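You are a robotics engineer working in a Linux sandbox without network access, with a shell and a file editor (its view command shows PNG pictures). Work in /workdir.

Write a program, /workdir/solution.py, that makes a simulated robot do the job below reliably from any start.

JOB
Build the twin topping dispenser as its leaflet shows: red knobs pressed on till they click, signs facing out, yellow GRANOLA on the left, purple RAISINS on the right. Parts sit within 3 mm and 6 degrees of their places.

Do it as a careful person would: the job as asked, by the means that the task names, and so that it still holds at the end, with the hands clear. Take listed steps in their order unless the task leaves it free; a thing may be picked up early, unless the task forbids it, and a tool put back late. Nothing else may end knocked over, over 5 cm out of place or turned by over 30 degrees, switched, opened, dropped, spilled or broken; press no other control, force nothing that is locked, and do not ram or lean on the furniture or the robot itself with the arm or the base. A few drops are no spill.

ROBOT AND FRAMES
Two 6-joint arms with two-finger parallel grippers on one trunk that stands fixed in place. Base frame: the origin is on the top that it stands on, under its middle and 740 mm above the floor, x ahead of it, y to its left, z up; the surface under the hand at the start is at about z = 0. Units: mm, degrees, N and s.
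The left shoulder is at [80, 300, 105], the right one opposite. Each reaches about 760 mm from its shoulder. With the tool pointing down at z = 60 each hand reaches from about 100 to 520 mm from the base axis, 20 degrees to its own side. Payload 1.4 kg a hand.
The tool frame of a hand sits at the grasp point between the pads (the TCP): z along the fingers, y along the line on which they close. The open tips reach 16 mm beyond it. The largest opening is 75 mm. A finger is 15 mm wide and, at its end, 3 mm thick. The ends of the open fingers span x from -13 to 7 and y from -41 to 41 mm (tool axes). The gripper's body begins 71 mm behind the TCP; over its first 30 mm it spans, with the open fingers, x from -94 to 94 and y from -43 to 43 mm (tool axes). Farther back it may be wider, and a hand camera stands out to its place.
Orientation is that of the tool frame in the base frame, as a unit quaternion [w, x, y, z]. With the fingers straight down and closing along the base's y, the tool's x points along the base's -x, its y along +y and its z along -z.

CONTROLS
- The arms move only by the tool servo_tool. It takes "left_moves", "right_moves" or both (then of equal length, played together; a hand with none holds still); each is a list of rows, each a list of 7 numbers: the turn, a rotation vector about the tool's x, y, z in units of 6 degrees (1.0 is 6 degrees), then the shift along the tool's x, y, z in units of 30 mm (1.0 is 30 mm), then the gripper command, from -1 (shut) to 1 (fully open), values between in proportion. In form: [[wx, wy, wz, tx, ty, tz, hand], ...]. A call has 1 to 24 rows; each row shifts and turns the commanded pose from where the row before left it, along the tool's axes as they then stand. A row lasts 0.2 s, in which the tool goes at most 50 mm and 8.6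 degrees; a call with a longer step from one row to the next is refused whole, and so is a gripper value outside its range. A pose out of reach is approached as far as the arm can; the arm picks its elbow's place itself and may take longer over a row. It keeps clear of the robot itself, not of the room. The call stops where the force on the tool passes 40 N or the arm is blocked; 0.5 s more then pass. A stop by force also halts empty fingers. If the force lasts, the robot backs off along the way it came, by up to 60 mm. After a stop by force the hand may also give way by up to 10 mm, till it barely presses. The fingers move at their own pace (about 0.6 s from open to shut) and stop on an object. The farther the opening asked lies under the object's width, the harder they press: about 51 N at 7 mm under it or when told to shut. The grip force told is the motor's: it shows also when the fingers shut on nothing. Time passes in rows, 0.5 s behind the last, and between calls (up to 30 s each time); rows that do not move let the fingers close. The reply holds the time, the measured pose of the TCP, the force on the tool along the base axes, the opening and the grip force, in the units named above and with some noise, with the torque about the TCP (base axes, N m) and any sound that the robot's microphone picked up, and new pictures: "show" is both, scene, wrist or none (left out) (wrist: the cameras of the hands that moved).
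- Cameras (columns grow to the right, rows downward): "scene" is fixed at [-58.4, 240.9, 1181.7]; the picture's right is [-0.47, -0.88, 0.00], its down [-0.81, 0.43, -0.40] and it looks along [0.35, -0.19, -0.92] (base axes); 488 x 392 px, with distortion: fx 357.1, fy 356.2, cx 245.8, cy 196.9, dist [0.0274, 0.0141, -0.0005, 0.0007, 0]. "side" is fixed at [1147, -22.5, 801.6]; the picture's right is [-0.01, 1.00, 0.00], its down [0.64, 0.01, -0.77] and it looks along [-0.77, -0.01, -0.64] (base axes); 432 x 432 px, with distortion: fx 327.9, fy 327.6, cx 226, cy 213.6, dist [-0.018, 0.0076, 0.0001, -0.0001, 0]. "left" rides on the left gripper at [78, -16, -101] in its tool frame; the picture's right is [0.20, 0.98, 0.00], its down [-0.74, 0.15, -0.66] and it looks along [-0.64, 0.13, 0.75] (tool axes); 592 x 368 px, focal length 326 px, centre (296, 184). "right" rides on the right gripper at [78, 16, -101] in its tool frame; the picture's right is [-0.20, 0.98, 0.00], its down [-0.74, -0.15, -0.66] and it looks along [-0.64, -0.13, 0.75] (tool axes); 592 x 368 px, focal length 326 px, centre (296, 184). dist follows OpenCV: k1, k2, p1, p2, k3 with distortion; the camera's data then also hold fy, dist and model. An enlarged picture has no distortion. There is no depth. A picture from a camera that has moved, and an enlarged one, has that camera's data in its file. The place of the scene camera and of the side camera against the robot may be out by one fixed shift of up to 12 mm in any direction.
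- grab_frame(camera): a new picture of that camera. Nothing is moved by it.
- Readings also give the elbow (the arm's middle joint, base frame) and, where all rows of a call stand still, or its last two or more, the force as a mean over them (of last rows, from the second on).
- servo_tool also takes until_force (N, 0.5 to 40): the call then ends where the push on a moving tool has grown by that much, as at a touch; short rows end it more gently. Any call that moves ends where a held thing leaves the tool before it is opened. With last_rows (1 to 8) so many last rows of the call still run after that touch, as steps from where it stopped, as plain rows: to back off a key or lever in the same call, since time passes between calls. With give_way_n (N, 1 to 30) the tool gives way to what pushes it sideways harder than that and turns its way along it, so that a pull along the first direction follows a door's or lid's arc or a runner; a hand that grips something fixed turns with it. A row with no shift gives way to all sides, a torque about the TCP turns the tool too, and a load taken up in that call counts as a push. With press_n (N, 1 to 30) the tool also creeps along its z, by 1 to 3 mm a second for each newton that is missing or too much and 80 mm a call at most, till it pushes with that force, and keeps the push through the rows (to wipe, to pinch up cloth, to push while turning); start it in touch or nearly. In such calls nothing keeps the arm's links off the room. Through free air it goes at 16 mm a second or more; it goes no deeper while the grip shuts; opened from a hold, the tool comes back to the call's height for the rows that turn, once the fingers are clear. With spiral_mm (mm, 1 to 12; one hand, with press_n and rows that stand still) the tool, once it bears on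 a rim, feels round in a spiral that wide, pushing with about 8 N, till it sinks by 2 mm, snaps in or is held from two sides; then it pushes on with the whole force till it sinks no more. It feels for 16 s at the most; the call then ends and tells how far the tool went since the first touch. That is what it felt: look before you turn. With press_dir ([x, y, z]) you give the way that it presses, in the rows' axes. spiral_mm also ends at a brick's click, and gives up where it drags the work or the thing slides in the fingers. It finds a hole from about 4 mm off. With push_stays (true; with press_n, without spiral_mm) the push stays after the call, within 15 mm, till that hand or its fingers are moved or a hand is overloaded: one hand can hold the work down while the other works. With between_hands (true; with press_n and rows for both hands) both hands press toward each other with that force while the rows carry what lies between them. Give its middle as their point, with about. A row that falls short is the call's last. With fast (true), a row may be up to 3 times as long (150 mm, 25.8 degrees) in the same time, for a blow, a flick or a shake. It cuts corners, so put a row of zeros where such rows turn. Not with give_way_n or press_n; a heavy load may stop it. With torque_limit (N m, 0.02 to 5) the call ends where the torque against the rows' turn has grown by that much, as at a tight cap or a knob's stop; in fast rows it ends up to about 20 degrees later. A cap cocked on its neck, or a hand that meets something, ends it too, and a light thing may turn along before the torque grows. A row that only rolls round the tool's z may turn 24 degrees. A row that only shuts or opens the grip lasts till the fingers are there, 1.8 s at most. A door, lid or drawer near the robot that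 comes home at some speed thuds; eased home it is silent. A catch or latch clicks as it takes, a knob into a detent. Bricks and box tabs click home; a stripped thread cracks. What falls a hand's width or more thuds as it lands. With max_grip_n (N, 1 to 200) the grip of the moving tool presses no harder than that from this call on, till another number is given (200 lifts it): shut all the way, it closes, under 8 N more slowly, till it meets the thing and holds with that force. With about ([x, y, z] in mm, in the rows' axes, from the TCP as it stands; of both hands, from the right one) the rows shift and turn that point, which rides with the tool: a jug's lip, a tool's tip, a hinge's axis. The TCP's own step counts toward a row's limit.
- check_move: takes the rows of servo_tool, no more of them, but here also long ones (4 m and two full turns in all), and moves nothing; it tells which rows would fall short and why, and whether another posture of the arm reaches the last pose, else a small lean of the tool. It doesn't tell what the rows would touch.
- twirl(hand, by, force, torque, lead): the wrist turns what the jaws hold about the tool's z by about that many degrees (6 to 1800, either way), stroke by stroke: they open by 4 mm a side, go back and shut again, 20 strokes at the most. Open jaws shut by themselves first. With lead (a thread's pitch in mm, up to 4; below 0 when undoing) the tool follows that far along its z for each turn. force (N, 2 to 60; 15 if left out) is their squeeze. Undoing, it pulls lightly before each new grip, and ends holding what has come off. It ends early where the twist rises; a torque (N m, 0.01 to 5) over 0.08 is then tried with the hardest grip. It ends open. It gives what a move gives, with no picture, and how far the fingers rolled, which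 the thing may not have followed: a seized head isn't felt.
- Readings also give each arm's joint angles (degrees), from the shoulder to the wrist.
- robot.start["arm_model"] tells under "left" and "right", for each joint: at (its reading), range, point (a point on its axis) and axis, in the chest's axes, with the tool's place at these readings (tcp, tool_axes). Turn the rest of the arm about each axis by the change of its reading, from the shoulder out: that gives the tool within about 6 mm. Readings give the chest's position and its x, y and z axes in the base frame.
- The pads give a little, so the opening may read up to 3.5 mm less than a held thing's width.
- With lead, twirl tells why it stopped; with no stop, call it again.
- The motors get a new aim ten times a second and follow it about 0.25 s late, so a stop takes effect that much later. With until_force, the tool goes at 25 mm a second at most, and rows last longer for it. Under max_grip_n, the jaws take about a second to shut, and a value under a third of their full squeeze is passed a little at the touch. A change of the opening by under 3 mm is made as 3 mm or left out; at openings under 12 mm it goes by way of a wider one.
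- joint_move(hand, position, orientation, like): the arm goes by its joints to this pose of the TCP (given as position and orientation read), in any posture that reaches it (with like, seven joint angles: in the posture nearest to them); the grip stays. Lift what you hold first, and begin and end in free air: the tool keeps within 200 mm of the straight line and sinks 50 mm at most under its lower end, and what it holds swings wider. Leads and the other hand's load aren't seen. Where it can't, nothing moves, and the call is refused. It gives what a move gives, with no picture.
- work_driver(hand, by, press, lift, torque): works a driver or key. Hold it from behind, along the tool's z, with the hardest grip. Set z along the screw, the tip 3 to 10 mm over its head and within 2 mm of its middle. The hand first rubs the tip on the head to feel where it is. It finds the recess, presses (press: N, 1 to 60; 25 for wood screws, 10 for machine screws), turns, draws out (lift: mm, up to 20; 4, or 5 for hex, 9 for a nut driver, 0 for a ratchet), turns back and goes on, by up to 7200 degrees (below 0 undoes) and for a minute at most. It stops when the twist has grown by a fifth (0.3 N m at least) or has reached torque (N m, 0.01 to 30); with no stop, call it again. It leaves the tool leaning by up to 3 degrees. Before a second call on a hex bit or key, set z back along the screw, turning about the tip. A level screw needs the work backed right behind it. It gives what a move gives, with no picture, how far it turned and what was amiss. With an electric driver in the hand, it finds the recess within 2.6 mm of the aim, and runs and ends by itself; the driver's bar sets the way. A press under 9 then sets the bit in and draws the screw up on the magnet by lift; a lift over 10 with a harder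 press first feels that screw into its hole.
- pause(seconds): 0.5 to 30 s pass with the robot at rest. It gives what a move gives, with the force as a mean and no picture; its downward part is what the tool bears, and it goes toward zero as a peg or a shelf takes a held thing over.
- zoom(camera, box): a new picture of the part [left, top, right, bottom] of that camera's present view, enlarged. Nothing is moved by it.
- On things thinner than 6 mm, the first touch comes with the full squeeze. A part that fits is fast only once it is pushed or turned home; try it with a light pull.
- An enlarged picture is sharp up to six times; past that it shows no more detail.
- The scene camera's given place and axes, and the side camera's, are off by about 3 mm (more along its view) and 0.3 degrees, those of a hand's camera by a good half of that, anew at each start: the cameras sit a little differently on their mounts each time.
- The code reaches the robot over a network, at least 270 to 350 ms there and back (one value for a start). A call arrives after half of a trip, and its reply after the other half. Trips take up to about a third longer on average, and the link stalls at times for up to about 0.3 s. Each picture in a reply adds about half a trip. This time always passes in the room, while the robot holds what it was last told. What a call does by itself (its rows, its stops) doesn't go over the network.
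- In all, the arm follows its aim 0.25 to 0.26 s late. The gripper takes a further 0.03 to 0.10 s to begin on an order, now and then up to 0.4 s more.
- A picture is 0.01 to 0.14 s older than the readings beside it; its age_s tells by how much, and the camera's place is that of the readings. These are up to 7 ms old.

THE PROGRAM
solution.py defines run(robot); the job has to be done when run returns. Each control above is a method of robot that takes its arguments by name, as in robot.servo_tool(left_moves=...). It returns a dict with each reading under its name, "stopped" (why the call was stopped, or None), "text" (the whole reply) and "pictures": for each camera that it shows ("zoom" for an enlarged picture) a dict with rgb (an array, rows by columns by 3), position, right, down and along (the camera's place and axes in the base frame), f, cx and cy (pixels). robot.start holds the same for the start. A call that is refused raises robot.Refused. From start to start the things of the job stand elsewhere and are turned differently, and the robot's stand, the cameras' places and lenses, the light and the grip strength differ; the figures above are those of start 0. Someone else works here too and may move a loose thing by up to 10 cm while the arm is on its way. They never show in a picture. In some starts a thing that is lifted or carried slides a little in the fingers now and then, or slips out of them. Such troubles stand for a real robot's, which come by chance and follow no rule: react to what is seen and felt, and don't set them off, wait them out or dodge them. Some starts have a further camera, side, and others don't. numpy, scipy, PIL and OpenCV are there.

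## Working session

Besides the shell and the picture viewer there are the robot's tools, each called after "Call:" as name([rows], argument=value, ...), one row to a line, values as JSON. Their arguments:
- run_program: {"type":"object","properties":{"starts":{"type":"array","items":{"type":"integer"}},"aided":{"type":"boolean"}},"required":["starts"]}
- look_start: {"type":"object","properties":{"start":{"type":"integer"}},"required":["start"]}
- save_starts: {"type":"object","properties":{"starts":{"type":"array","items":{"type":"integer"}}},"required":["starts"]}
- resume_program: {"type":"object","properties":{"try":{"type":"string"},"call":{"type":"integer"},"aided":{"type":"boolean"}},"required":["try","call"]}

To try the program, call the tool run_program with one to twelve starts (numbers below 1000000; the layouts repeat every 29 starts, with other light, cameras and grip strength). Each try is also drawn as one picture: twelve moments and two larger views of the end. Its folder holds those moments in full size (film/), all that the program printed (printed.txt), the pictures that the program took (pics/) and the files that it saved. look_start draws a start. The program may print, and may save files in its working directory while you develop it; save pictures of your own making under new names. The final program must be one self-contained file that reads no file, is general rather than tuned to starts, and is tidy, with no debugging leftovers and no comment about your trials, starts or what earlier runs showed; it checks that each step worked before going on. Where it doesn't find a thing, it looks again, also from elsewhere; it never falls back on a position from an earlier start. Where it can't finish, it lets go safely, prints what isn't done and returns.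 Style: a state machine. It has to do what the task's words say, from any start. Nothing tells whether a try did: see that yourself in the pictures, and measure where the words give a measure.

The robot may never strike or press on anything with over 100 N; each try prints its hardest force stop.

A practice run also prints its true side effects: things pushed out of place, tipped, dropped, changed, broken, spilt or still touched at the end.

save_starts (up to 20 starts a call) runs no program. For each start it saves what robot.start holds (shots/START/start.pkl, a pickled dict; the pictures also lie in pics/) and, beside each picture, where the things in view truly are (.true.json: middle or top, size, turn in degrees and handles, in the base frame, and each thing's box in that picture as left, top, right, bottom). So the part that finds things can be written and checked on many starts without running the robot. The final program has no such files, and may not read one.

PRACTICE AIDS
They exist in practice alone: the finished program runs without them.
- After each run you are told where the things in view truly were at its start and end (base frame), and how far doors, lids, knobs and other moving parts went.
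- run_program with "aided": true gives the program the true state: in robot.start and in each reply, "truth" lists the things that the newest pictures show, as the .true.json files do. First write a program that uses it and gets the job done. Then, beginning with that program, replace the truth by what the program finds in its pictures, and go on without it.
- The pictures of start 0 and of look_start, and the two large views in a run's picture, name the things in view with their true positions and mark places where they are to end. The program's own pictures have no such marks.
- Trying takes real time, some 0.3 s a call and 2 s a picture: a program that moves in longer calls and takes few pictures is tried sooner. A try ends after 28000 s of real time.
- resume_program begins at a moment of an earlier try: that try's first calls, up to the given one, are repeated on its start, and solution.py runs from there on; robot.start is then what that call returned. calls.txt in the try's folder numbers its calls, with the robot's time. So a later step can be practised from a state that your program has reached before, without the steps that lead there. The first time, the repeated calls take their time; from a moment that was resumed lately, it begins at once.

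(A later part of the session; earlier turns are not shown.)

```bash
cd /workdir && cat src/d_vision.py src/e_arm.py
```

```text
# ---------------------------------------------------------------- poses and how well they are known


class Node:
    """A frame that rides on a parent. The basis spans the ways in which its pose may be wrong."""

    def __init__(self, local, parent=None, shape=None, basis=np.eye(6)):
        self.local, self.parent, self.shape, self.basis = local.copy(), parent, shape, basis

    @property
    def pose(self):
        return self.local if self.parent is None else self.parent.pose @ self.local

    @pose.setter
    def pose(self, T):
        self.local = T.copy() if self.parent is None else inv(self.parent.pose) @ T

    def chain(self):
        return [self] if self.parent is None else self.parent.chain() + [self]


class Belief:
    """The joint covariance of all nodes whose pose is in doubt."""

    def __init__(self):
        self.slots, self.covariance = {}, np.zeros((0, 0))

    def doubt(self, node, spread, keep=0.0, about=None):
        """Keep a share of the node's doubt and add more, given in its own frame or in the frame about."""
        added = np.diag(np.square(spread))
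        if about is not None:
            T = inv(node.pose) @ about
            change = np.kron(np.eye(2), T[:3, :3])
            change[3:, :3] = cross(T[:3, 3], np.radians(T[:3, :3].T)).T
            added = change @ added @ change.T
        if node not in self.slots:
            self.slots[node] = len(self.covariance) + np.arange(len(added))
            self.covariance = np.pad(self.covariance, (0, len(added)))
        own = self.slots[node]
        self.covariance[own] *= keep
        self.covariance[:, own] *= keep
        self.covariance[np.ix_(own, own)] += added


# ---------------------------------------------------------------- pictures

HUES = {"green": (118, 22), "yellow": (78, 12), "orange": (52, 13), "red": (27, 13), "purple": (-58, 25)}
TABLE_CORE = np.mgrid[60:540:12, -540:540:12, 0:1].reshape(3, -1).T


def camera_pose(picture):
    return axes_pose(picture["position"], picture["right"], picture["down"], picture["along"])


def ramp(x, low, high):
    return np.clip((x - low) / (high - low), 0, 1)


class View:
    """An undistorted picture, the node of its camera, and balls (x, y, z, r) that block its sight."""

    def __init__(self, picture, camera, balls=np.zeros((0, 4))):
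        self.f, self.centre = picture["f"], np.array([picture["cx"], picture["cy"]]) - 0.5
        self.rgb, self.camera, self.cache = np.ascontiguousarray(picture["rgb"]), camera, {}
        self.size = np.array(self.rgb.shape[1::-1])
        self.sight = np.full(self.rgb.shape[:2], 9999, np.uint16)
        pixels, depth = self.project(balls[:, :3])
        for k in np.argsort(-depth):
            if depth[k] > 1.5 * balls[k, 3] and np.abs(pixels[k]).max() < 1e4:
                radius = int(1.1 * self.f * balls[k, 3] / depth[k]) + 2
                cv2.circle(self.sight, tuple(pixels[k].astype(int).tolist()), radius, int(depth[k]), -1)
        u, v = self.project(TABLE_CORE[self.shows(TABLE_CORE)])[0].astype(int).T
        self.grey = np.percentile(self.rgb[v, u] if len(u) > 50 else self.rgb[::5, ::5].reshape(-1, 3), 60, axis=0) + 1

    def project(self, points):
        c = apply(inv(self.camera.pose), points)
        return self.centre + self.f * c[..., :2] / np.maximum(c[..., 2:], 1.0), c[..., 2]

    def shows(self, points):
        """Which points lie in the picture and clear of the balls."""
        pixels, depth = self.project(points)
        inside = np.all((pixels > 3) & (pixels < self.size - 4), axis=-1) & (depth > 15)
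        u, v = np.where(inside[..., None], pixels, 0).astype(int).T
        return inside & (depth < self.sight[v, u])

    def levels(self):
        """The picture in units in which equal contrasts are about equally large."""
        if "levels" not in self.cache:
            self.cache["levels"] = cv2.GaussianBlur(100 * np.log(self.rgb.astype(np.float32) + 40), (0, 0), 0.6)
        return self.cache["levels"]

    def grain(self):
        """The slope across an edge that noise alone makes."""
        if "grain" not in self.cache:
            strips = cv2.blur(self.levels(), (1, 7))[::7]
            slope = np.sqrt(((strips[:, 2:] - strips[:, :-2]) ** 2).mean(2)) / 2
            self.cache["grain"] = max(float(np.percentile(slope, 35)), 0.1)
        return self.cache["grain"]

    def edge_maps(self, blur):
        """For eight edge directions, how clearly such an edge lies at each pixel, in hundredths."""
        if blur not in self.cache:
            a = b = 0
            for channel in cv2.split(self.levels()):
                channel = cv2.GaussianBlur(channel, (0, 0), 0.9)
                gx, gy = cv2.Sobel(channel, -1, 1, 0, scale=0.072), cv2.Sobel(channel, -1, 0, 1, scale=0.072)
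                a, b = a + gx * gx - gy * gy, b + 2 * gx * gy
            strength = np.hypot(a, b) + 1e-6
            noise = max(float(np.median(strength[::4, ::4])), 0.01)
            level = 100 * strength / (strength + 14 * noise + 0.5 * cv2.blur(strength, (7, 7)))
            maps = np.zeros((8,) + level.shape, np.int8)
            for k, (c, s) in enumerate(turns(Z, 8)[:, :2, 0].tolist()):
                m = cv2.dilate(level * (np.maximum(a * c + b * s, 0) / strength) ** 2, np.ones((blur, blur), np.uint8))
                m = cv2.GaussianBlur(m, (0, 0), 0.5 * blur)
                maps[k] = m - 0.6 * cv2.blur(m, (10 * blur + 1, 10 * blur + 1))
            self.cache[blur] = maps
        return self.cache[blur]

    def likeness(self, colours, tint):
        """How much colours look like a tint, from 0 to 1, beside the grey of the table."""
        r, g, b = np.moveaxis(colours.astype(np.float32) / self.grey.astype(np.float32), -1, 0)
        u, v = (r - g) / (r + g + b + 0.25), (0.5 * (r + g) - b) / (r + g + b + 0.25)
        chroma, bright = np.hypot(u, v), (r + g + b) / 3
        if tint in HUES:
            hue, width = HUES[tint]
            return ramp(chroma, 0.04, 0.11) * np.exp(-0.5 * (wrap(np.degrees(np.arctan2(v, u)) - hue) / width) ** 2)
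        if tint == "clear":
            return ramp(-u - v, 0, 0.04) * ramp(bright, 0.5, 0.75) * ramp(chroma, 0.16, 0.1)
        return ramp(chroma, 0.12, 0.06) * (ramp(bright, 0.95, 0.7) if tint == "dark" else ramp(bright, 0.9, 1.2))

    def tint_of(self, node, others):
        """How much the node's place in the picture has the node's colour."""
        points = apply(node.pose, node.shape.inner)
        points = points[unhidden(self, points, [o for o in others if o is not node])]
        u, v = self.project(points)[0].round().astype(int).T
        return float(self.likeness(self.rgb[v, u], node.shape.tint).sum() / max(len(u), 4))


def unhidden(view, points, nodes):
    """Indices of the points that the view shows and that none of the nodes hides."""
    index, eye = np.flatnonzero(view.shows(points)), view.camera.pose[:3, 3]
    for node in nodes:
        if len(index):
            U = inv(node.pose)
            index = index[~node.shape.hides(apply(U, eye), apply(U, points[index]))]
    return index


def facing_edges(view, node, gap):
    """Indices of the node's edge points that face the view, about gap pixels apart."""
    shape = node.shape
    rays = shape.points - apply(inv(node.pose), view.camera.pose[:3, 3])
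    distance = np.linalg.norm(rays, axis=1)
    index = np.flatnonzero(shape.rank < EDGE_STEP * view.f / (distance * gap))
    rays = rays[index] / distance[index, None]
    face1, face2 = (rays * shape.n1[index]).sum(1), (rays * shape.n2[index]).sum(1)
    crease = (np.minimum(face1, face2) < 0) | shape.clear[index] | shape.hollow[index]
    across = np.linalg.norm(cross(rays, shape.run[index]), axis=1)
    dense = shape.rank[index] < EDGE_STEP * view.f * across / (distance[index] * gap)
    return index[np.where(shape.smooth[index], face1 * face2 < 0, crease) & dense & (across > 0.35)]


def visible_edges(view, node, others, gap):
    index = facing_edges(view, node, gap)
    points = apply(node.pose, node.shape.points[index] + 0.3 * node.shape.out[index])
    return index[unhidden(view, points, [node] + [o for o in others if o is not node])]


def edge_geometry(view, node, index):
    """World points, their pixels, the edges' normals in the picture and the pixels' rate per mm."""
    T, C = node.pose, view.camera.pose
    points = apply(T, node.shape.points[index])
    c = (points - C[:3, 3]) @ C[:3, :3]
    c[:, 2] = np.maximum(c[:, 2], 1.0)
    ray = c[:, :2] / c[:, 2:]
    run = node.shape.run[index] @ T[:3, :3].T @ C[:3, :3]
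    tangent = unit(run[:, :2] - ray * run[:, 2:])
    normal = np.c_[-tangent[:, 1], tangent[:, 0]]
    rate = np.c_[normal, -(normal * ray).sum(1)] * (view.f / c[:, 2:])
    return points, view.centre + view.f * ray, normal, rate @ C[:3, :3].T


def direction_bins(normal):
    return np.round(np.arctan2(normal[:, 1], normal[:, 0]) * 8 / np.pi).astype(int) % 8


def edge_peaks(view, pixels, normal, reach):
    """The three clearest edges across each model edge: their offsets and how sure they are."""
    steps = np.arange(-reach - 2, reach + 3, dtype=np.float32)
    taps = np.array([-3, -1.5, 0, 1.5, 3], np.float32)
    n = normal.astype(np.float32)[:, None, None, :]
    grid = pixels.astype(np.float32)[:, None, None, :] + n * steps[:, None, None] \
        + n[..., ::-1] * np.float32([1, -1]) * taps[:, None]
    image = cv2.remap(view.levels(), grid.reshape(len(pixels), -1, 2), None, cv2.INTER_LINEAR,
                      borderMode=cv2.BORDER_REPLICATE)
    profile = image.reshape(len(pixels), len(steps), len(taps), 3).mean(2)
    slope = np.sqrt(((profile[:, 2:] - profile[:, :-2]) ** 2).mean(2)) / 2
    before, here, after = slope[:, :-2], slope[:, 1:-1], slope[:, 2:]
    height = np.where((here > before) & (here >= after), here, 0)
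    best = np.argsort(-height, axis=1)[:, :3]
    before, here, after, height = (np.take_along_axis(a, best, 1) for a in (before, here, after, height))
    offset = steps[2:-2][best] + np.clip(0.5 * (after - before) / np.maximum(2 * here - before - after, 1e-6), -1, 1)
    sure = height ** 2 / (height ** 2 + (4.5 * view.grain()) ** 2 + (0.25 * height[:, :1]) ** 2)
    return offset, sure ** 2


# ---------------------------------------------------------------- fitting shapes to pictures


class Fit:
    """Moves all doubtful nodes within their doubt till the things' edges meet those in the views."""

    def __init__(self, belief, views, things, hiders):
        self.belief, self.views, self.things, self.hiders = belief, views, things, hiders
        chains = [n for end in things + [v.camera for v in views] for n in end.chain()]
        self.free = [n for n in dict.fromkeys(chains) if n in belief.slots]
        self.slots = np.concatenate([belief.slots[n] for n in self.free])
        ends = np.cumsum([n.basis.shape[1] for n in self.free])
        self.columns = {n: slice(end - n.basis.shape[1], end) for n, end in zip(self.free, ends)}
        self.origin = [n.local for n in self.free]
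        self.covariance = belief.covariance[np.ix_(self.slots, self.slots)]
        self.prior = self.hessian = np.linalg.inv(self.covariance)
        self.error, self.rough = np.zeros(len(self.slots)), self.covariance
        self.support, self.seen = {}, {}

    def move_to(self, error):
        self.error = error
        for node, origin in zip(self.free, self.origin):
            node.local = origin @ untwist(node.basis @ error[self.columns[node]])

    def jacobian(self, view, node, points, rate):
        motion = np.zeros((6, len(self.slots)))
        for sign, end in ((1, node), (-1, view.camera)):
            T = np.eye(4)
            for link in end.chain():
                T = T @ link.local
                if link in self.columns:
                    spin, slide = np.radians(T[:3, :3] @ link.basis[:3]), T[:3, :3] @ link.basis[3:]
                    motion[:, self.columns[link]] += sign * np.vstack([spin, slide + cross(T[:3, 3], spin.T).T])
        return np.hstack([cross(points, rate), rate]) @ motion

    def template(self, view, pairs):
        parts = [edge_geometry(view, node, index) for node, index in pairs]
        rows = [self.jacobian(view, node, part[0], part[3]) for (node, _), part in zip(pairs, parts)]
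        return np.concatenate([p[1] for p in parts]), np.concatenate([p[2] for p in parts]), np.concatenate(rows)

    def align(self, view, things):
        """Find the things roughly, by sliding their edges over the view in likely attitudes."""
        pairs = [(t, visible_edges(view, t, self.hiders, 8)) for t in things]
        total = sum(len(index) for _, index in pairs)
        if total < 12:
            return
        pairs = [(t, index[::1 + total // 130]) for t, index in pairs]
        pixels, normal, J = self.template(view, pairs)
        sliding = np.linalg.solve(normal.T @ normal + 0.01 * np.eye(2), normal.T @ J)
        bending = J - normal @ sliding
        slide_spread = sliding @ self.rough @ sliding.T + 4 * np.eye(2)
        gain = self.rough @ sliding.T @ np.linalg.inv(slide_spread)
        root = np.linalg.cholesky(self.rough - gain @ sliding @ self.rough + 1e-9 * np.eye(len(J.T)))
        _, sizes, modes = np.linalg.svd(bending @ root / np.sqrt(len(J)), full_matrices=False)
        reach = int(min(3 * np.sqrt(np.linalg.eigvalsh(slide_spread)[-1]), 120))
        if reach < 9 and sizes[0] < 2:
            return
        counts = np.minimum((sizes[:3] / 1.6).astype(int), (4, 2, 1))
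        steps = np.arange(-reach, reach + 1, 2)
        shifts = np.stack(np.meshgrid(steps, steps), -1)
        unlikely = 0.004 * (shifts @ np.linalg.inv(slide_spread) * shifts).sum(-1)
        maps = np.pad(view.edge_maps(3), ((0, 0), (reach, reach), (reach, reach)))
        start, best = self.error, (-np.inf, self.error)
        for amounts in itertools.product(*(np.arange(-c, c + 1) * 2.4 / (c + 0.5) for c in counts)):
            error = start + root @ modes[:3].T @ amounts
            self.move_to(error)
            pixels = np.concatenate([view.project(apply(t.pose, t.shape.points[index]))[0] for t, index in pairs])
            pixels = np.clip(pixels.round().astype(int), 0, view.size - 1)
            score = np.zeros(unlikely.shape, np.int16)
            for (u, v), k in zip(pixels.tolist(), direction_bins(normal).tolist()):
                score += maps[k, v:v + 2 * reach + 1:2, u:u + 2 * reach + 1:2]
            score = score / (100 * len(pixels)) - unlikely - 0.004 * np.square(amounts).sum()
            if score.max() > best[0]:
                best = score.max(), error + gain @ shifts.reshape(-1, 2)[score.argmax()]
        self.move_to(best[1])
        self.rough = np.linalg.inv(np.linalg.inv(self.rough) + J.T @ J / len(J))

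    def refine(self, reaches=(8, 4, 3)):
        """Sets, for each thing, how many of its edge points are seen and what share of them is met."""
        pairs, met = [], np.zeros(0)
        for stage, reach in enumerate(reaches):
            if stage == 0 or reaches[stage - 1] > 4:
                pairs = [(v, t, visible_edges(v, t, self.hiders, 7)) for v in self.views for t in self.things]
                pairs = [pair for pair in pairs if len(pair[2]) > 2]
            if not pairs:
                break
            parts = []
            for view, thing, index in pairs:
                points, pixels, normal, rate = edge_geometry(view, thing, index)
                slack = np.hypot(0.45, 0.12 * np.linalg.norm(rate, axis=1))
                crowd = np.full(len(index), 1 / (2 + len(index) / 40))
                parts.append((self.jacobian(view, thing, points, rate), *edge_peaks(view, pixels, normal, reach),
                              slack, crowd))
            J, offset, sure, slack, crowd = (np.concatenate(c) for c in zip(*parts))
            step = np.zeros(len(self.error))
            for width in np.geomspace(0.5 * reach, 0.12 * reach, 6):
                spread = np.hypot(width, slack)
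                like = sure * np.exp(-0.5 * ((offset - (J @ step)[:, None]) / spread[:, None]) ** 2)
                share = like / (0.12 + like.sum(1, keepdims=True))
                weight = share.sum(1) * crowd / spread ** 2
                aim = (share * offset).sum(1) / np.maximum(share.sum(1), 1e-9)
                self.hessian = self.prior + J.T @ (J * weight[:, None])
                step = np.linalg.solve(self.hessian, J.T @ (weight * aim) - self.prior @ self.error)
            self.move_to(self.error + step)
            met = (sure * np.exp(-0.5 * ((offset - (J @ step)[:, None]) / (slack[:, None] + 0.35)) ** 2)).max(1)
        owners = np.array([self.things.index(t) for _, t, index in pairs for _ in index], int)
        for k, thing in enumerate(self.things):
            self.seen[thing] = int((owners == k).sum())
            self.support[thing] = float(met[owners == k].sum() / max(self.seen[thing], 1)) if pairs else 0.0
        return self

    def evidence(self, thing):
        """How many more of the thing's edge points are met than would be by chance."""
        return self.seen[thing] * (self.support[thing] - 0.22)

    def undo(self):
        self.move_to(np.zeros(len(self.error)))

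    def accept(self):
        """Hand what was learnt on to all other nodes in the belief."""
        belief = self.belief
        gain = belief.covariance[:, self.slots] @ self.prior
        change = gain @ self.error
        covariance = belief.covariance - gain @ (self.covariance - np.linalg.inv(self.hessian)) @ gain.T
        belief.covariance = (covariance + covariance.T) / 2
        for node, slots in belief.slots.items():
            if node not in self.columns:
                node.local = node.local @ untwist(node.basis @ change[slots])


# ---------------------------------------------------------------- the arms

LOW = np.array([-148.0, -88.0, 22.0, -89.0, -84.0, -119.0])
HIGH = np.array([148.0, 118.0, 175.0, 89.0, 84.0, 119.0])
LINKS = np.array([[0, 0, 0], [20, 0, 0], [0, 0, 264], [245, 0, 60], [74, 0, 0], [0, 0, 0]], float)
JOINT_AXES = (2, 1, 1, 1, 2, 0)
TOOL = shift(166.3, 0, -44) @ turn(Y, 90)
WIDEST, NARROWEST = 75.0, 14.0
BASE_DOUBT = (0.5, 0.6, 0.1, 10, 6, 2.5)
JOINT_DOUBT = (0.8, 0.6, 0.6, 2.8, 2.3, 3.5)
MOUNT_DOUBT = (0.2, 0.2, 0.2, 1.2, 1.2, 1.2)
FRICTION = np.array([0.13, 0.24, 0.3, 0.3, 0.18, 0.16])
WOBBLE = np.array([0.25, 0.25, 0.25, 1.0, 1.0, 1.0])


def link_steps(q):
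    """Each link's pose in the link before it, for joint angles of any leading shape."""
    a = np.radians(np.asarray(q, float) - (0, 0, 90, 0, 0, 0))
    step = np.zeros(a.shape + (4, 4))
    step[..., :3, 3], step[..., 3, 3] = LINKS, 1
    for k, axis in enumerate(JOINT_AXES):
        i, j = (axis + 1) % 3, (axis + 2) % 3
        step[..., k, axis, axis] = 1
        step[..., k, i, i] = step[..., k, j, j] = np.cos(a[..., k])
        step[..., k, j, i], step[..., k, i, j] = np.sin(a[..., k]), -np.sin(a[..., k])
    return step


def frames(base, q, tool=TOOL):
    """Poses of the six links and the tool."""
    chain = list(itertools.accumulate(np.moveaxis(link_steps(q), -3, 0), np.matmul, initial=base))[1:]
    return np.stack(chain + [chain[-1] @ tool], -3)


def inverse(T):
    """Joint angles for tool poses seen from the shoulder; NaN where the arm is too short."""
    x, y, z = T[..., :3, 0], T[..., :3, 1], T[..., :3, 2]
    wrist = T[..., :3, 3] - TOOL[0, 3] * z + TOOL[2, 3] * x
    heading = np.arctan2(wrist[..., 1], wrist[..., 0])
    c, s = np.cos(heading), np.sin(heading)
    swing = np.arcsin(np.clip(c * z[..., 1] - s * z[..., 0], -1, 1))
    pitch = np.arctan2(-z[..., 2], c * z[..., 0] + s * z[..., 1])
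    pitch = np.where(pitch < -np.pi / 2, pitch + 2 * np.pi, pitch)
    up = np.stack([np.sin(pitch) * c, np.sin(pitch) * s, np.cos(pitch)], -1)
    roll = np.arctan2((y * up).sum(-1), -(x * up).sum(-1))
    u = np.hypot(wrist[..., 0], wrist[..., 1]) - LINKS[1, 0] - LINKS[4, 0] * np.cos(pitch)
    v = wrist[..., 2] + LINKS[4, 0] * np.sin(pitch)
    upper, fore, span = LINKS[2, 2], norm(LINKS[3]), np.hypot(u, v)
    cosine = (upper ** 2 + span ** 2 - fore ** 2) / (2 * upper * span)
    lean = np.arctan2(u, v) - np.arccos(np.where(np.abs(cosine) <= 1, cosine, np.nan))
    slope = np.arctan2(upper * np.cos(lean) - v, u - upper * np.sin(lean)) + np.arctan2(LINKS[3, 2], LINKS[3, 0])
    return np.degrees(np.stack([heading, lean, slope - lean + np.pi / 2, pitch - slope, swing, roll], -1))


def leeway(q):
    """Degrees to the nearest joint limit or to a wrist over the first axis; negative if out of reach."""
    lean, slope, pitch = np.moveaxis(np.radians(np.cumsum(q[..., 1:4], -1) - (0, 90, 90)), -1, 0)
    out = LINKS[1, 0] + LINKS[2, 2] * np.sin(lean) + LINKS[3, 0] * np.cos(slope) + LINKS[3, 2] * np.sin(slope) \
        + LINKS[4, 0] * np.cos(pitch)
    return np.nan_to_num(np.minimum(np.minimum(q - LOW, HIGH - q).min(-1), (out - 90) / 4), nan=-99.0)


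def row_of_balls(first, last, radius, count):
    return np.c_[np.linspace(first, last, count), np.full(count, radius)]


def finger_balls():
    """Balls (x, y, z, r) that fill the finger on the side of +y when the gripper is shut."""
    rows = ((14, -8, 2, 3), (9, -14, 2.5, 3), (3, -22, 3.3, 3), (-4, -30, 4.2, 3), (-12, -37, 5.3, 3),
            (-22, -45, 6.6, 3), (-34, -57, 8.3, 4), (-48, -76, 10, 4), (-63, -97, 12, 5))
    return np.vstack([row_of_balls((x + r, r, z), (7 - r, r, z), r, count) for z, x, r, count in rows])


def body_balls(camera):
    rails = [row_of_balls((-85, y, -75), (-4, y, -75), 17, 4) for y in (-29, 0, 29)]
    head = camera + (5, 0, -7)
    return np.vstack(rails + [row_of_balls((-44, 0, -105), (-44, 0, -165), 35, 3), [(-82, 0, -98, 20), (*head, 21)],
                              row_of_balls((-8, 5, -117), head - (22, 0, 0), 9, 5)])


FINGER_BALLS = finger_balls()
LINK_BALLS = {1: row_of_balls((0, 0, 0), (0, 0, 264), (50, 44, 40, 39, 40, 45, 50), 7),
              2: row_of_balls((35, 0, 55), (245, 0, 60), (48, 43, 39, 39, 43, 46), 6),
              3: np.vstack([row_of_balls((74, 0, 35), (74, 0, 72), 44, 2), [(30, 0, 45, 48)]])}
LINK_COUNT = sum(len(balls) for balls in LINK_BALLS.values())
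MAST = np.vstack([[(0, 0, 10, 58)], row_of_balls((0, 0, 60), (-119, 4, 658), 36, 14), [(-119, 4, 700, 90)]])
PLATES = np.vstack([row_of_balls((60, y - 80, -18), (60, y + 80, -18), 48, 5) for y in (300, -300)])
COLUMNS = np.vstack([row_of_balls((60, y, 40), (60, y, 90), 52, 2) for y in (300, -300)])
FURNITURE = np.vstack([MAST, PLATES, COLUMNS])
KEEP_OUT = np.vstack([MAST, PLATES + (0, 0, 0, 4), COLUMNS + (0, 0, 0, 14)])


class Arm:
    """One arm: what it reads, what it was last told, and where its hand truly is."""

    def __init__(self, name, belief, start, finger):
        self.name, self.belief = name, belief
        self.shoulder = shift(60, 300 * SIDE[name], 105)
        self.base = parent = Node(self.shoulder)
        belief.doubt(self.base, BASE_DOUBT)
        self.links, self.joints = [], []
        for axis, spread in zip(JOINT_AXES, JOINT_DOUBT):
            self.links.append(Node(np.eye(4), parent))
            parent = Node(np.eye(4), self.links[-1], basis=np.eye(6)[:, [axis]])
            self.joints.append(parent)
            belief.doubt(parent, [spread])
        self.hand = Node(TOOL, parent)
        belief.doubt(self.hand, WOBBLE)
        reading = quaternion_pose(start[name + "_position"], start[name + "_orientation"])
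        camera = camera_pose(start["pictures"][name])
        self.picture_bias = camera[:3, 3] - apply(reading, (78, -16 * SIDE[name], -101))
        self.mount = inv(reading) @ moved(camera, -self.picture_bias)
        self.camera = Node(self.mount, self.hand)
        belief.doubt(self.camera, MOUNT_DOUBT)
        self.fingers = [Node(mirror(1, side), self.hand, finger) for side in (1, -1)]
        self.body = body_balls(self.mount[:3, 3])
        self.q, self.load, self.opening, self.trail, self.jolted = np.zeros(6), None, WIDEST, [], False
        self.read(start)
        self.rest()

    def rest(self):
        """Take it that the robot's command for this arm is where the arm is."""
        self.aim, self.goal, self.trim, self.heading = self.reading, self.q, np.zeros(6), np.zeros(6)

    def commands(self, path):
        """Poses that lead the hand through joint readings: friction makes each joint trail in the way it last went."""
        leads = []
        for step in np.diff([self.q, *path], axis=0):
            self.heading = np.clip(self.heading + step / (0.25 * FRICTION), -1, 1)
            leads.append(FRICTION * self.heading)
        poses = moved(self.reading_at(path + leads), self.trim[3:])
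        poses[:, :3, :3] = turn(self.trim[:3])[:3, :3] @ poses[:, :3, :3]
        return poses

    def read(self, reply):
        self.gap, self.force = reply[self.name + "_finger_gap"], np.array(reply[self.name + "_wrist_force"])
        self.stand_at(quaternion_pose(reply[self.name + "_position"], reply[self.name + "_orientation"]))
        for finger, side in zip(self.fingers, (1, -1)):
            finger.local = shift(0, side * self.gap / 2, 0) @ mirror(1, side)

    def read_picture(self, picture):
        self.stand_at(moved(camera_pose(picture), -self.picture_bias) @ inv(self.mount))

    def stand_at(self, reading):
        """Take a new reading of the tool; what the joints' offsets don't explain fades with the way gone."""
        q = inverse(inv(self.shoulder) @ reading)
        q = self.q if np.isnan(q).any() else q
        keep = np.exp(-0.005 - norm(q - self.q) / 40)
        self.q, self.reading = q, reading
        self.hand.local = blend(TOOL, self.hand.local, keep)
        self.belief.doubt(self.hand, WOBBLE * np.sqrt(1 - keep ** 2), keep)
        for link, step in zip(self.links, link_steps(q)):
            link.local = step

    def lag(self):
        """The turn and shift, along the base axes, that the hand still lacks to its goal."""
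        goal = self.reading_at(self.goal)
        return np.r_[rotvec(goal @ inv(self.reading)), goal[:3, 3] - self.reading[:3, 3]]

    def stray(self):
        """How far the load, or else the fingers, are from where the goal has them."""
        points = FINGER_BALLS[:15, :3] if self.load is None else apply(self.load.local, self.load.shape.skin)
        return float(np.linalg.norm(apply(self.reading_at(self.goal), points) - apply(self.reading, points), axis=1).mean())

    def offsets(self):
        return np.array([rotvec(joint.local)[axis] for joint, axis in zip(self.joints, JOINT_AXES)])

    def solve(self, T):
        """The joint readings at which the hand truly has these poses."""
        return inverse(inv(self.base.pose) @ T @ inv(self.hand.local) @ TOOL) - self.offsets()

    def frames(self, q):
        return frames(self.base.pose, q + self.offsets(), self.hand.local)

    def reading_at(self, q):
        return frames(self.shoulder, q)[..., 6, :, :]

    def hand_balls(self, gap):
        """Balls (x, y, z, r) of the hand in its own frame, for openings of any leading shape."""
        finger = FINGER_BALLS + np.multiply.outer(np.asarray(gap) / 2, (0, 1, 0, 0))[..., None, :]
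        body = np.broadcast_to(self.body, finger.shape[:-2] + self.body.shape)
        return np.concatenate([finger, finger * (1, -1, 1, 1), body], -2)

    def balls(self, q, gap):
        """Balls of the hand and then of the links, in the base frame."""
        F = self.frames(q)
        parts = [(6, self.hand_balls(gap)), *LINK_BALLS.items()]
        return np.concatenate([carry(F[..., k, :, :], balls) for k, balls in parts], -2)


def carry(T, balls):
    centres = balls[..., :3] @ np.swapaxes(T[..., :3, :3], -1, -2) + T[..., None, :3, 3]
    return np.concatenate([centres, np.broadcast_to(balls[..., 3:], centres.shape[:-1] + (1,))], -1)
```

```bash
cd /workdir && cat src/f_rig.py src/i_sight.py
```

```text
# ---------------------------------------------------------------- talking to the robot

TRAVEL, CREEP = 38.0, 9.0
TRIM_LIMIT = np.array([5, 5, 5, 18, 18, 22])


class Setback(Exception):
    """A step didn't work out; the text says why."""


def resample(corners, count):
    """Points at even steps of the index along a chain of corners."""
    corners = np.asarray(corners, float)
    return np.column_stack([np.interp(count, np.arange(len(corners)), column) for column in corners.T])


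def paced(arm, corners, pace):
    """Joint readings, one for each row, that follow the corners at up to pace mm a row and ease in and out."""
    index = np.linspace(0, len(corners) - 1, 24 * len(corners) - 23)
    q = resample(corners, index)
    T = arm.reading_at(q)
    way = np.linalg.norm(np.diff(T[:, :3, 3], axis=0), axis=1)
    angle = np.degrees(np.linalg.norm(np.diff(T[:, :3, :3], axis=0), axis=(1, 2))) / np.sqrt(2)
    effort = np.max([way, 5.0 * angle, 4.0 * np.abs(np.diff(q, axis=0)).max(1)], axis=0) / pace
    effort = np.cumsum(np.r_[0, effort + 1e-6])
    for count in itertools.count(1):
        steps = np.minimum(np.minimum(np.arange(count) + 1, count - np.arange(count)) / 2.5, 1)
        if steps.sum() >= effort[-1]:
            return resample(corners, np.interp(np.cumsum(steps) / steps.sum() * effort[-1], effort, index))


def shadowed(eye, points, balls):
    """Which points have one of the balls between them and the eye."""
    rays = points - eye
    ahead = np.clip((balls[:, :3] - eye) @ rays.T / (rays ** 2).sum(1), 0, 1)
    return (np.linalg.norm(eye + ahead[..., None] * rays - balls[:, None, :3], axis=2) < balls[:, 3:]).any(0)


def rows_through(arm, poses):
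    steps = [twist(inv(a) @ b) for a, b in itertools.pairwise([arm.aim, *poses])]
    return [[*(s[:3] / 6).tolist(), *(s[3:] / 30).tolist(), 2 * arm.opening / WIDEST - 1] for s in steps]


class Rig:
    """Both arms and all cameras."""

    def __init__(self, robot):
        self.robot, self.belief = robot, Belief()
        finger = finger_shape()
        self.arms = {name: Arm(name, self.belief, robot.start, finger) for name in SIDE}
        self.cameras = {name: arm.camera for name, arm in self.arms.items()}
        self.lenses = {name: (p["f"], np.array([p["cx"], p["cy"]]), np.array(p["rgb"].shape[1::-1]))
                       for name, p in robot.start["pictures"].items()}
        self.fixed = [name for name in self.lenses if name not in SIDE]
        for name in self.fixed:
            self.cameras[name] = Node(camera_pose(robot.start["pictures"][name]))
            self.belief.doubt(self.cameras[name], (0.3, 0.3, 0.3, 8, 8, 9))

    def call(self, control, **arguments):
        try:
            reply = getattr(self.robot, control)(**arguments)
        except self.robot.Refused as refusal:
            raise Setback(f"{control} was refused: {refusal}")
        for name, arm in self.arms.items():
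            if name + "_position" in reply:
                arm.read(reply)
        return reply

    def play(self, paths, **options):
        """Send each arm through its joint readings, one a row. Gives the last reply."""
        count = max(len(path) for path in paths.values())
        for first in range(0, count, 24):
            moves, aims = {}, {}
            for arm, path in paths.items():
                q = np.asarray(path)[np.minimum(np.arange(first, min(first + 24, count)), len(path) - 1)]
                poses = arm.commands(q)
                moves[arm.name + "_moves"], aims[arm] = rows_through(arm, poses), (poses[-1], q[-1])
            reply = self.call("servo_tool", **moves, **options)
            for arm in paths:
                arm.aim, arm.goal = aims[arm]
                arm.trail = [*arm.trail, *np.asarray(paths[arm])[first:first + 24]][-60:]
            if reply["stopped"] or "out of reach" in reply["text"]:
                for arm in paths:
                    arm.rest()
                    arm.jolted = True
                raise Setback(f"the move stopped: {reply['stopped'] or 'out of reach'}")
        return reply

    def allows(self, arm, postures):
        """Whether the robot would let the arm go through these postures without meeting its own body."""
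        way = resample([arm.goal, lifted(arm.goal, VIA_POSTURES[0], 1), lifted(postures[0], VIA_POSTURES[0], 1), postures[0]],
                       np.linspace(0, 3, 25 - len(postures))[1:])
        rows = rows_through(arm, arm.reading_at(np.vstack([way, postures])))
        text = self.call("check_move", **{arm.name + "_moves": rows})["text"]
        short = re.search(r"fall short: row ([\d, ]+).*body", text)
        return not short or max(map(int, short[1].split(","))) <= len(way)

    def move(self, routes, pace=TRAVEL, slack=14.0, **options):
        """Take each arm from where it is through the corners of its route, to within slack mm."""
        reply = self.play({arm: paced(arm, [arm.goal, *route], pace) for arm, route in routes.items()}, **options)
        for arm in routes:
            if norm(arm.lag()[3:]) > slack:
                arm.jolted = True
                raise Setback(f"the {arm.name} arm is held back")
        return reply

    def line(self, arm, T, pace=CREEP, **options):
        """Take the hand straight to a pose."""
        start = arm.frames(arm.goal)[6]
        way, angle = apart(start, T)
        q = arm.solve(np.array([blend(start, T, s) for s in np.linspace(0, 1, int(way / 10 + angle / 3) + 2)[1:]]))
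        if leeway(q).min() < -1:
            raise Setback(f"the {arm.name} arm doesn't reach")
        return self.move({arm: q}, pace, **options)

    def settle(self, arm, within, tries=3):
        """Trim the command till the hand is within so many mm of its goal."""
        for _ in range(tries):
            if arm.stray() < within:
                break
            arm.trim = np.clip(arm.trim + 0.55 * arm.lag(), -TRIM_LIMIT, TRIM_LIMIT)
            self.play({arm: [arm.goal]})

    def grip(self, arm, opening, **options):
        arm.opening = float(np.clip(opening, 0, WIDEST))
        return self.play({arm: [arm.goal]}, **options)

    def blockers(self, camera):
        """Balls of the robot that stand in a camera's way; its own fingers are modelled as shapes."""
        return np.vstack([FURNITURE] + [arm.balls(arm.q, arm.gap) for arm in self.arms.values() if arm.name != camera])

    def pixels(self, camera, points):
        f, centre, _ = self.lenses[camera]
        c = apply(inv(self.cameras[camera].pose), points)
        return centre + f * c[..., :2] / np.maximum(c[..., 2:], 1.0)

    def sees(self, camera, points):
        """The share of the points that lie in a camera's picture and clear of the robot."""
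        pixels, eye = self.pixels(camera, points), self.cameras[camera].pose[:3, 3]
        inside = np.all((pixels > 0) & (pixels < self.lenses[camera][2]), axis=1)
        return float((inside & ~shadowed(eye, points, self.blockers(camera))).mean())

    def picture(self, camera, box=None):
        if box is None:
            picture = self.call("grab_frame", camera=camera)["pictures"][camera]
        else:
            picture = self.call("zoom", camera=camera, box=[int(b) for b in box])["pictures"]["zoom"]
        if camera in self.arms:
            self.arms[camera].read_picture(picture)
        return picture

    def view(self, camera, points=None):
        """A view of all that a hand's camera sees, or one enlarged on the points; None if they are out of sight."""
        box = None
        if points is not None:
            size = self.lenses[camera][2]
            pixels = np.clip(self.pixels(camera, points), 0, size)
            if np.ptp(pixels, axis=0).min() < 6:
                return None
            span = size * np.clip(((np.ptp(pixels, axis=0) + 8) / size).max(), 1 / 6, 0.98)
            corner = np.clip((pixels.min(0) + pixels.max(0) - span) / 2, 0, size - span)
            box = (*corner, *(corner + span))
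        return View(self.picture(camera, box), self.cameras[camera], self.blockers(camera))

    def panorama(self, camera, points, detail):
        """One view, with detail pixels to the mm, pieced together from enlargements that cover the points."""
        f, centre, size = self.lenses[camera]
        scale = max(detail * self.cameras[camera].pose[2, 3] / f, 1.1)
        pixels = self.pixels(camera, points)
        pixels = pixels[np.all((pixels > 0) & (pixels < size), axis=1)]
        low, high, span = pixels.min(0), pixels.max(0), size / scale
        counts = np.ceil((high - low) / (0.94 * span)).astype(int)
        rgb = np.zeros((*(scale * (high - low)).astype(int)[::-1], 3), np.uint8)
        filled = np.zeros(rgb.shape[:2], bool)
        for tile in sorted(itertools.product(*map(range, counts)), key=lambda tile: norm(tile - (counts - 1) / 2)):
            middle = low + (np.array(tile) + 0.5) * (high - low) / counts
            if np.all(np.abs(pixels - middle) < span / 2, axis=1).any():
                corner = np.clip(middle - span / 2, 0, size - span)
                part = self.picture(camera, (*corner, *(corner + span)))
                k = scale * f / part["f"]
                offset = scale * (centre - low) - 0.5 - k * (np.array([part["cx"], part["cy"]]) - 0.5)
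                piece = cv2.warpAffine(part["rgb"], np.c_[k * np.eye(2), offset], rgb.shape[1::-1], None, cv2.INTER_LINEAR)
                own = cv2.erode(np.uint8(piece.any(2)), np.ones((5, 5))) > 0
                both = own & filled
                gain = np.median((rgb[both] + 1.0) / (piece[both] + 1.0), axis=0) if both.sum() > 200 else 1.0
                rgb[own], filled = np.clip(piece[own] * gain, 0, 255), filled | own
        rgb[~filled] = np.median(rgb[filled][::9], axis=0)
        cx, cy = scale * (centre - low)
        return View({"rgb": rgb, "f": scale * f, "cx": cx, "cy": cy}, self.cameras[camera], self.blockers(camera))


# ---------------------------------------------------------------- finding things and keeping track of them

TABLE_LOW, TABLE_HIGH = np.array([-60.0, -840.0]), np.array([760.0, 840.0])
ON_TABLE = (0.05, 0.05, 2.5, 2.0, 2.0, 0.05)
SHIFTED = (0.05, 0.05, 7, 7, 7, 0.05)
IN_HAND = (1.2, 2.0, 1.2, 1.0, 0.5, 1.0)
SLID = (1.5, 14, 1.5, 4, 0.5, 5)
SEATED = (0.7, 0.7, 1.5, 1.0, 1.0, 1.0)
ASKEW = (4, 4, 4, 2, 2, 6)
FOUND, PRESENT = 0.72, 0.17
COMPASS = turns(Z, 14)[:, :3, 0]


class Lost(Setback):
    def __init__(self, thing):
        super().__init__(f"the {thing.kind.name} isn't where it was")
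        self.thing = thing


def table_points(step):
    """Points of the table that an arm can reach."""
    points = np.mgrid[TABLE_LOW[0]:TABLE_HIGH[0]:step, TABLE_LOW[1]:TABLE_HIGH[1]:step, 0:1].reshape(3, -1).T
    return points[np.hypot(points[:, 0] - 60, np.abs(points[:, 1]) - 300) < 730]


class Search:
    """Slides a shape's edges and colour over the table as one view shows it, block by block and level by level."""

    LEVEL, BLOCK, RIM = 15.0, 420.0, 270.0

    def __init__(self, view, cell):
        self.view, self.cell, self.layers, self.maps = view, cell, {}, {}
        self.low = TABLE_LOW - self.RIM
        self.grid = np.moveaxis(np.mgrid[tuple(slice(a, b, cell) for a, b in zip(self.low, TABLE_HIGH + 2 * self.RIM))], 0, -1)

    def layer(self, level, channel):
        """Edges of one direction, or one tint, as they would lie at the height of a level."""
        if level not in self.maps:
            pixels, depth = self.view.project(np.dstack([self.grid, np.full(self.grid.shape[:2], level * self.LEVEL)]))
            pixels = np.where(depth[..., None] > 20, pixels, -9).clip(-9, 9999).round().astype(np.int16)
            blocked = cv2.remap(self.view.sight, pixels, None, cv2.INTER_NEAREST) < depth
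            self.maps[level] = np.where(blocked[..., None], np.int16(-9), pixels)
        if (level, channel) not in self.layers:
            if isinstance(channel, str):
                colours = cv2.remap(cv2.blur(self.view.rgb, (3, 3)), self.maps[level], None, cv2.INTER_NEAREST)
                layer = 100 * self.view.likeness(colours, channel) * (self.maps[level][..., 0] >= 0)
            else:
                image = self.view.edge_maps(3 if self.cell < 4 else 5)[channel]
                layer = cv2.remap(image.view(np.uint8), self.maps[level], None, cv2.INTER_NEAREST).view(np.int8)
            self.layers[level, channel] = layer.astype(np.int8)
        return self.layers[level, channel]

    def tally(self, points, channels, count):
        """The mean over the points of their layers, for each shift of them within a block."""
        eye = self.view.camera.pose[:3, 3]
        levels = np.round(points[:, 2] / self.LEVEL).astype(int)
        slid = eye + (points - eye) * ((eye[2] - levels * self.LEVEL) / (eye[2] - points[:, 2]))[:, None]
        cells = np.round((slid[:, :2] - self.low) / self.cell).astype(int) - count // 2
        total = np.zeros((count, count), np.int16)
        for (i, j), level, channel in zip(cells.clip(0, np.array(self.grid.shape[:2]) - count).tolist(), levels.tolist(), channels):
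            total += self.layer(level, channel)[i:i + count, j:j + count]
        return total / np.float32(100 * len(points))

    def surroundings(self, node):
        """Points of the table that are seen just outside a thing's outline."""
        eye, points = self.view.camera.pose[:3, 3], apply(node.pose, node.shape.hull)
        shadow = eye + (points - eye) * (eye[2] / (eye[2] - points[:, 2:]))
        return shadow[np.argmax(COMPASS @ shadow.T, axis=1)] + 9 * COMPASS

    def candidates(self, kind, rests):
        """Likely poses, the best first."""
        shape, view, found = kind.shape, self.view, []
        size = min(self.BLOCK, 0.4 * view.camera.pose[2, 3])
        count = int(size / self.cell) + 2
        middles = np.unique((table_points(40)[view.shows(table_points(40)), :2] - TABLE_LOW) // size, axis=0)
        for (x, y), rest in itertools.product(TABLE_LOW + (middles + 0.5) * size, rests):
            period = kind.period(rest)
            yaws = np.linspace(0, period, int(np.radians(period) * shape.radius / (2.0 * self.cell)) + 1, endpoint=False)
            best, best_yaw = np.full((count, count), -1, np.float32), np.zeros((count, count))
            for yaw in yaws if period > 20 else [0]:
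                node = Node(flat(x, y, yaw) @ rest, shape=shape)
                index = facing_edges(view, node, shape.radius * view.f / (9 * norm(view.camera.pose[:3, 3] - (x, y, 0))))
                eye = apply(inv(node.pose), view.camera.pose[:3, 3])
                index = index[~shape.hides(eye, shape.points[index] + 0.3 * shape.out[index])]
                if len(index) < 8:
                    continue
                points, _, normal, _ = edge_geometry(view, node, index[np.argsort(shape.rank[index])[:90]])
                inside, around = apply(node.pose, shape.inner[:14]), self.surroundings(node)
                variety = min(0.4 + 4 * np.linalg.eigvalsh(normal.T @ normal / len(normal))[0], 1)
                score = variety * self.tally(points, direction_bins(normal).tolist(), count) \
                    + 0.35 * (self.tally(inside, [shape.tint] * 14, count) - self.tally(around, [shape.tint] * 14, count))
                best_yaw[score > best] = yaw
                best = np.maximum(best, score)
            peaks = (best == ndimage.maximum_filter(best, int(shape.radius / self.cell / 2) + 3)) & (best > 0.15)
            found += [(best[i, j], flat(x + (i - count // 2) * self.cell, y + (j - count // 2) * self.cell, best_yaw[i, j]) @ rest)
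                      for i, j in np.argwhere(peaks)]
        return sorted(found, key=lambda pair: -pair[0])


class Sight:
    """Fits the things on the bench to what the cameras show."""

    def __init__(self, bench):
        self.bench, self.rig, self.belief = bench, bench.rig, bench.rig.belief

    def hiders(self, but=None):
        return [t for t in self.bench.things if t is not but] + [f for arm in self.rig.arms.values() for f in arm.fingers]

    def missing(self):
        return [name for name, count in STOCK.items() if len(self.bench.all(name)) < count]

    def trial(self, views, kind, pose, spread, about, but=None):
        """Fit a thing of that kind near a pose, with the cameras as they are."""
        belief, node = Belief(), Node(pose, shape=kind.shape)
        belief.doubt(node, spread, about=about)
        fit = Fit(belief, views, [node], self.hiders(but))
        fit.align(views[0], [node])
        return node, fit.refine()

    def find(self, view, tumbled=False):
        """Add what the view shows of the missing things."""
        searches = {}
        for name in self.missing():
            kind = self.bench.kinds[name]
            if name == "rack":
                signs = [t for t in self.bench.things if t.kind.name in SIGNS and t.parent is None]
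                poses = [(0.5, sign.pose @ shift(0, y, -4)) for sign in signs for y in (-26, 26)]
            else:
                cell = 6.0 if kind.shape.radius > 120 else 3.0
                poses = searches.setdefault(cell, Search(view, cell)).candidates(kind, kind.rests if tumbled else [kind.delivered])
            rated = [self.rate(view, kind, *pair) for pair in [p for p in poses[:60] if self.has_room(kind, p[1])][:7]]
            for worth, pose in sorted(rated, key=lambda pair: -pair[0]):
                if worth > FOUND * (0.8 if name == "hopper" else 1) and name in self.missing() and self.has_room(kind, pose):
                    self.add(kind, pose)

    def add(self, kind, pose):
        """Put a thing on the bench; a lost one of its kind comes back with all that rides on it."""
        thing = next((t for t in self.bench.lost if t.kind is kind), None) or Thing(kind, pose)
        if thing in self.bench.lost:
            self.bench.lost.remove(thing)
            if kind.name == "stand":
                pose = min((pose @ look for look in kind.looks), key=lambda T: apart(T, thing.pose)[1])
        thing.ride_on(None, pose)
        self.bench.things.append(thing)
        self.unsettle(thing)

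    def forget(self, thing):
        self.bench.things.remove(thing)
        self.bench.lost.append(thing)
        thing.station = None

    def rate(self, view, kind, score, pose):
        tries = [self.trial([view], kind, pose @ look, (0.05, 0.05, 3, 3, 3, 0.05), shift(pose[:3, 3]))
                 for look in kind.looks]
        node, fit = max(tries, key=lambda pair: pair[1].support[pair[0]])
        support = fit.support[node] * min(fit.seen[node] / max(20, 0.4 * kind.shape.radius), 1)
        tint = view.tint_of(node, self.hiders())
        return (score + support) * (0.3 + 0.7 * ramp(tint, 0.1, 0.6 if kind.shape.tint in HUES else 0.3)), node.pose

    def has_room(self, kind, pose):
        balls, middle = carry(pose, skin_balls(kind.shape)), apply(pose, kind.shape.middle)
        others = [t for t in self.bench.things if not {kind.name, t.kind.name} <= {"rack", *SIGNS} and t.parent not in self.bench.lost]
        inside = [np.all(np.abs(apply(inv(t.pose), middle) - t.shape.middle) < (t.shape.upper - t.shape.lower) / 2)
                  for t in others if t.kind.name not in ("stand", "pan")]
        return not any(inside) and thing_gaps(balls, others).min() > -0.5 and ball_gaps(balls, self.rig.blockers(None)).min() > -25

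    def fit(self, views):
        fit = Fit(self.belief, views, self.bench.things, self.hiders())
        for view in views:
            fit.align(view, self.bench.things)
        return fit.refine((10, 5, 3))

    def audit(self, view, thing):
        """The view's evidence for each way round that a thing on the table might be."""
        trials = [self.trial([view], thing.kind, thing.pose @ look, ON_TABLE, shift(thing.middle), thing)
                  for look in thing.kind.looks]
        return np.array([fit.evidence(node) for node, fit in trials])

    def doubts(self, thing):
        """The frame in which a thing may have moved, by how much it usually has, and by how much at worst."""
        if thing.parent is None:
            return shift(thing.pose[:3, 3]), ON_TABLE, SHIFTED
        if thing.carried:
            return thing.parent.pose @ shift(PAD), IN_HAND, SLID
        return shift(thing.middle), SEATED, ASKEW

    def unsettle(self, thing):
        about, usual, _ = self.doubts(thing)
        self.belief.doubt(thing, usual, about=about)

    def study(self, views, suspect=None):
        """Fit all things to the views. Gives the fit and, if the suspect rather seems to have been shifted or to be
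        the other way round, the change that this takes."""
        fit, change = self.fit(views), None
        if suspect is not None:
            about, _, worst = self.doubts(suspect)
            looks = suspect.kind.looks[:None if suspect.parent is None else 1]
            node, best = max((self.trial(views, suspect.kind, suspect.pose @ look, worst, about, suspect) for look in looks),
                             key=lambda pair: pair[1].evidence(pair[0]))
            way, angle = apart(node.pose, suspect.pose)
            if best.evidence(node) > 1.1 * fit.evidence(suspect) + 1.5 and (way > 1.5 or angle > 2):
                change = inv(suspect.pose) @ node.pose
        return fit, change

    def look(self, thing, arm, afar=False):
        """Look at a thing with an arm's camera and, if wanted or needed, with the others that see it."""
        for each in self.bench.things:
            about, usual, _ = self.doubts(each)
            self.belief.doubt(each, np.multiply(usual, 0.2 if usual is IN_HAND else 0.04), 1.0, about)
        views = [self.rig.view(arm.name)]
        if not afar:
            fit, change = self.study(views, thing)
            if change is None and fit.evidence(thing) > 7:
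                return self.conclude(fit, thing)
            fit.undo()
        points = apply(thing.pose, thing.shape.skin)
        frame = np.vstack([points, thing.middle + 48 * np.vstack([np.eye(3), -np.eye(3)])])
        shares = {c: self.rig.sees(c, points) for c in self.rig.cameras if c != arm.name}
        views += filter(None, [self.rig.view(c, frame) for c in sorted(shares, key=lambda c: -shares[c])[:2] if shares[c] > 0.3])
        fit, change = self.study(views, thing)
        if change is not None:
            fit.undo()
            thing.local = thing.local @ change
            self.unsettle(thing)
            fit = self.fit(views)
        return self.conclude(fit, thing)

    def conclude(self, fit, thing):
        lost = [t for t in self.bench.things if fit.seen[t] > (15 if t is thing else 60) and fit.support[t] < PRESENT]
        if lost:
            fit.undo()
            raise Lost(lost[0] if thing not in lost else thing)
        fit.accept()
        return fit
```

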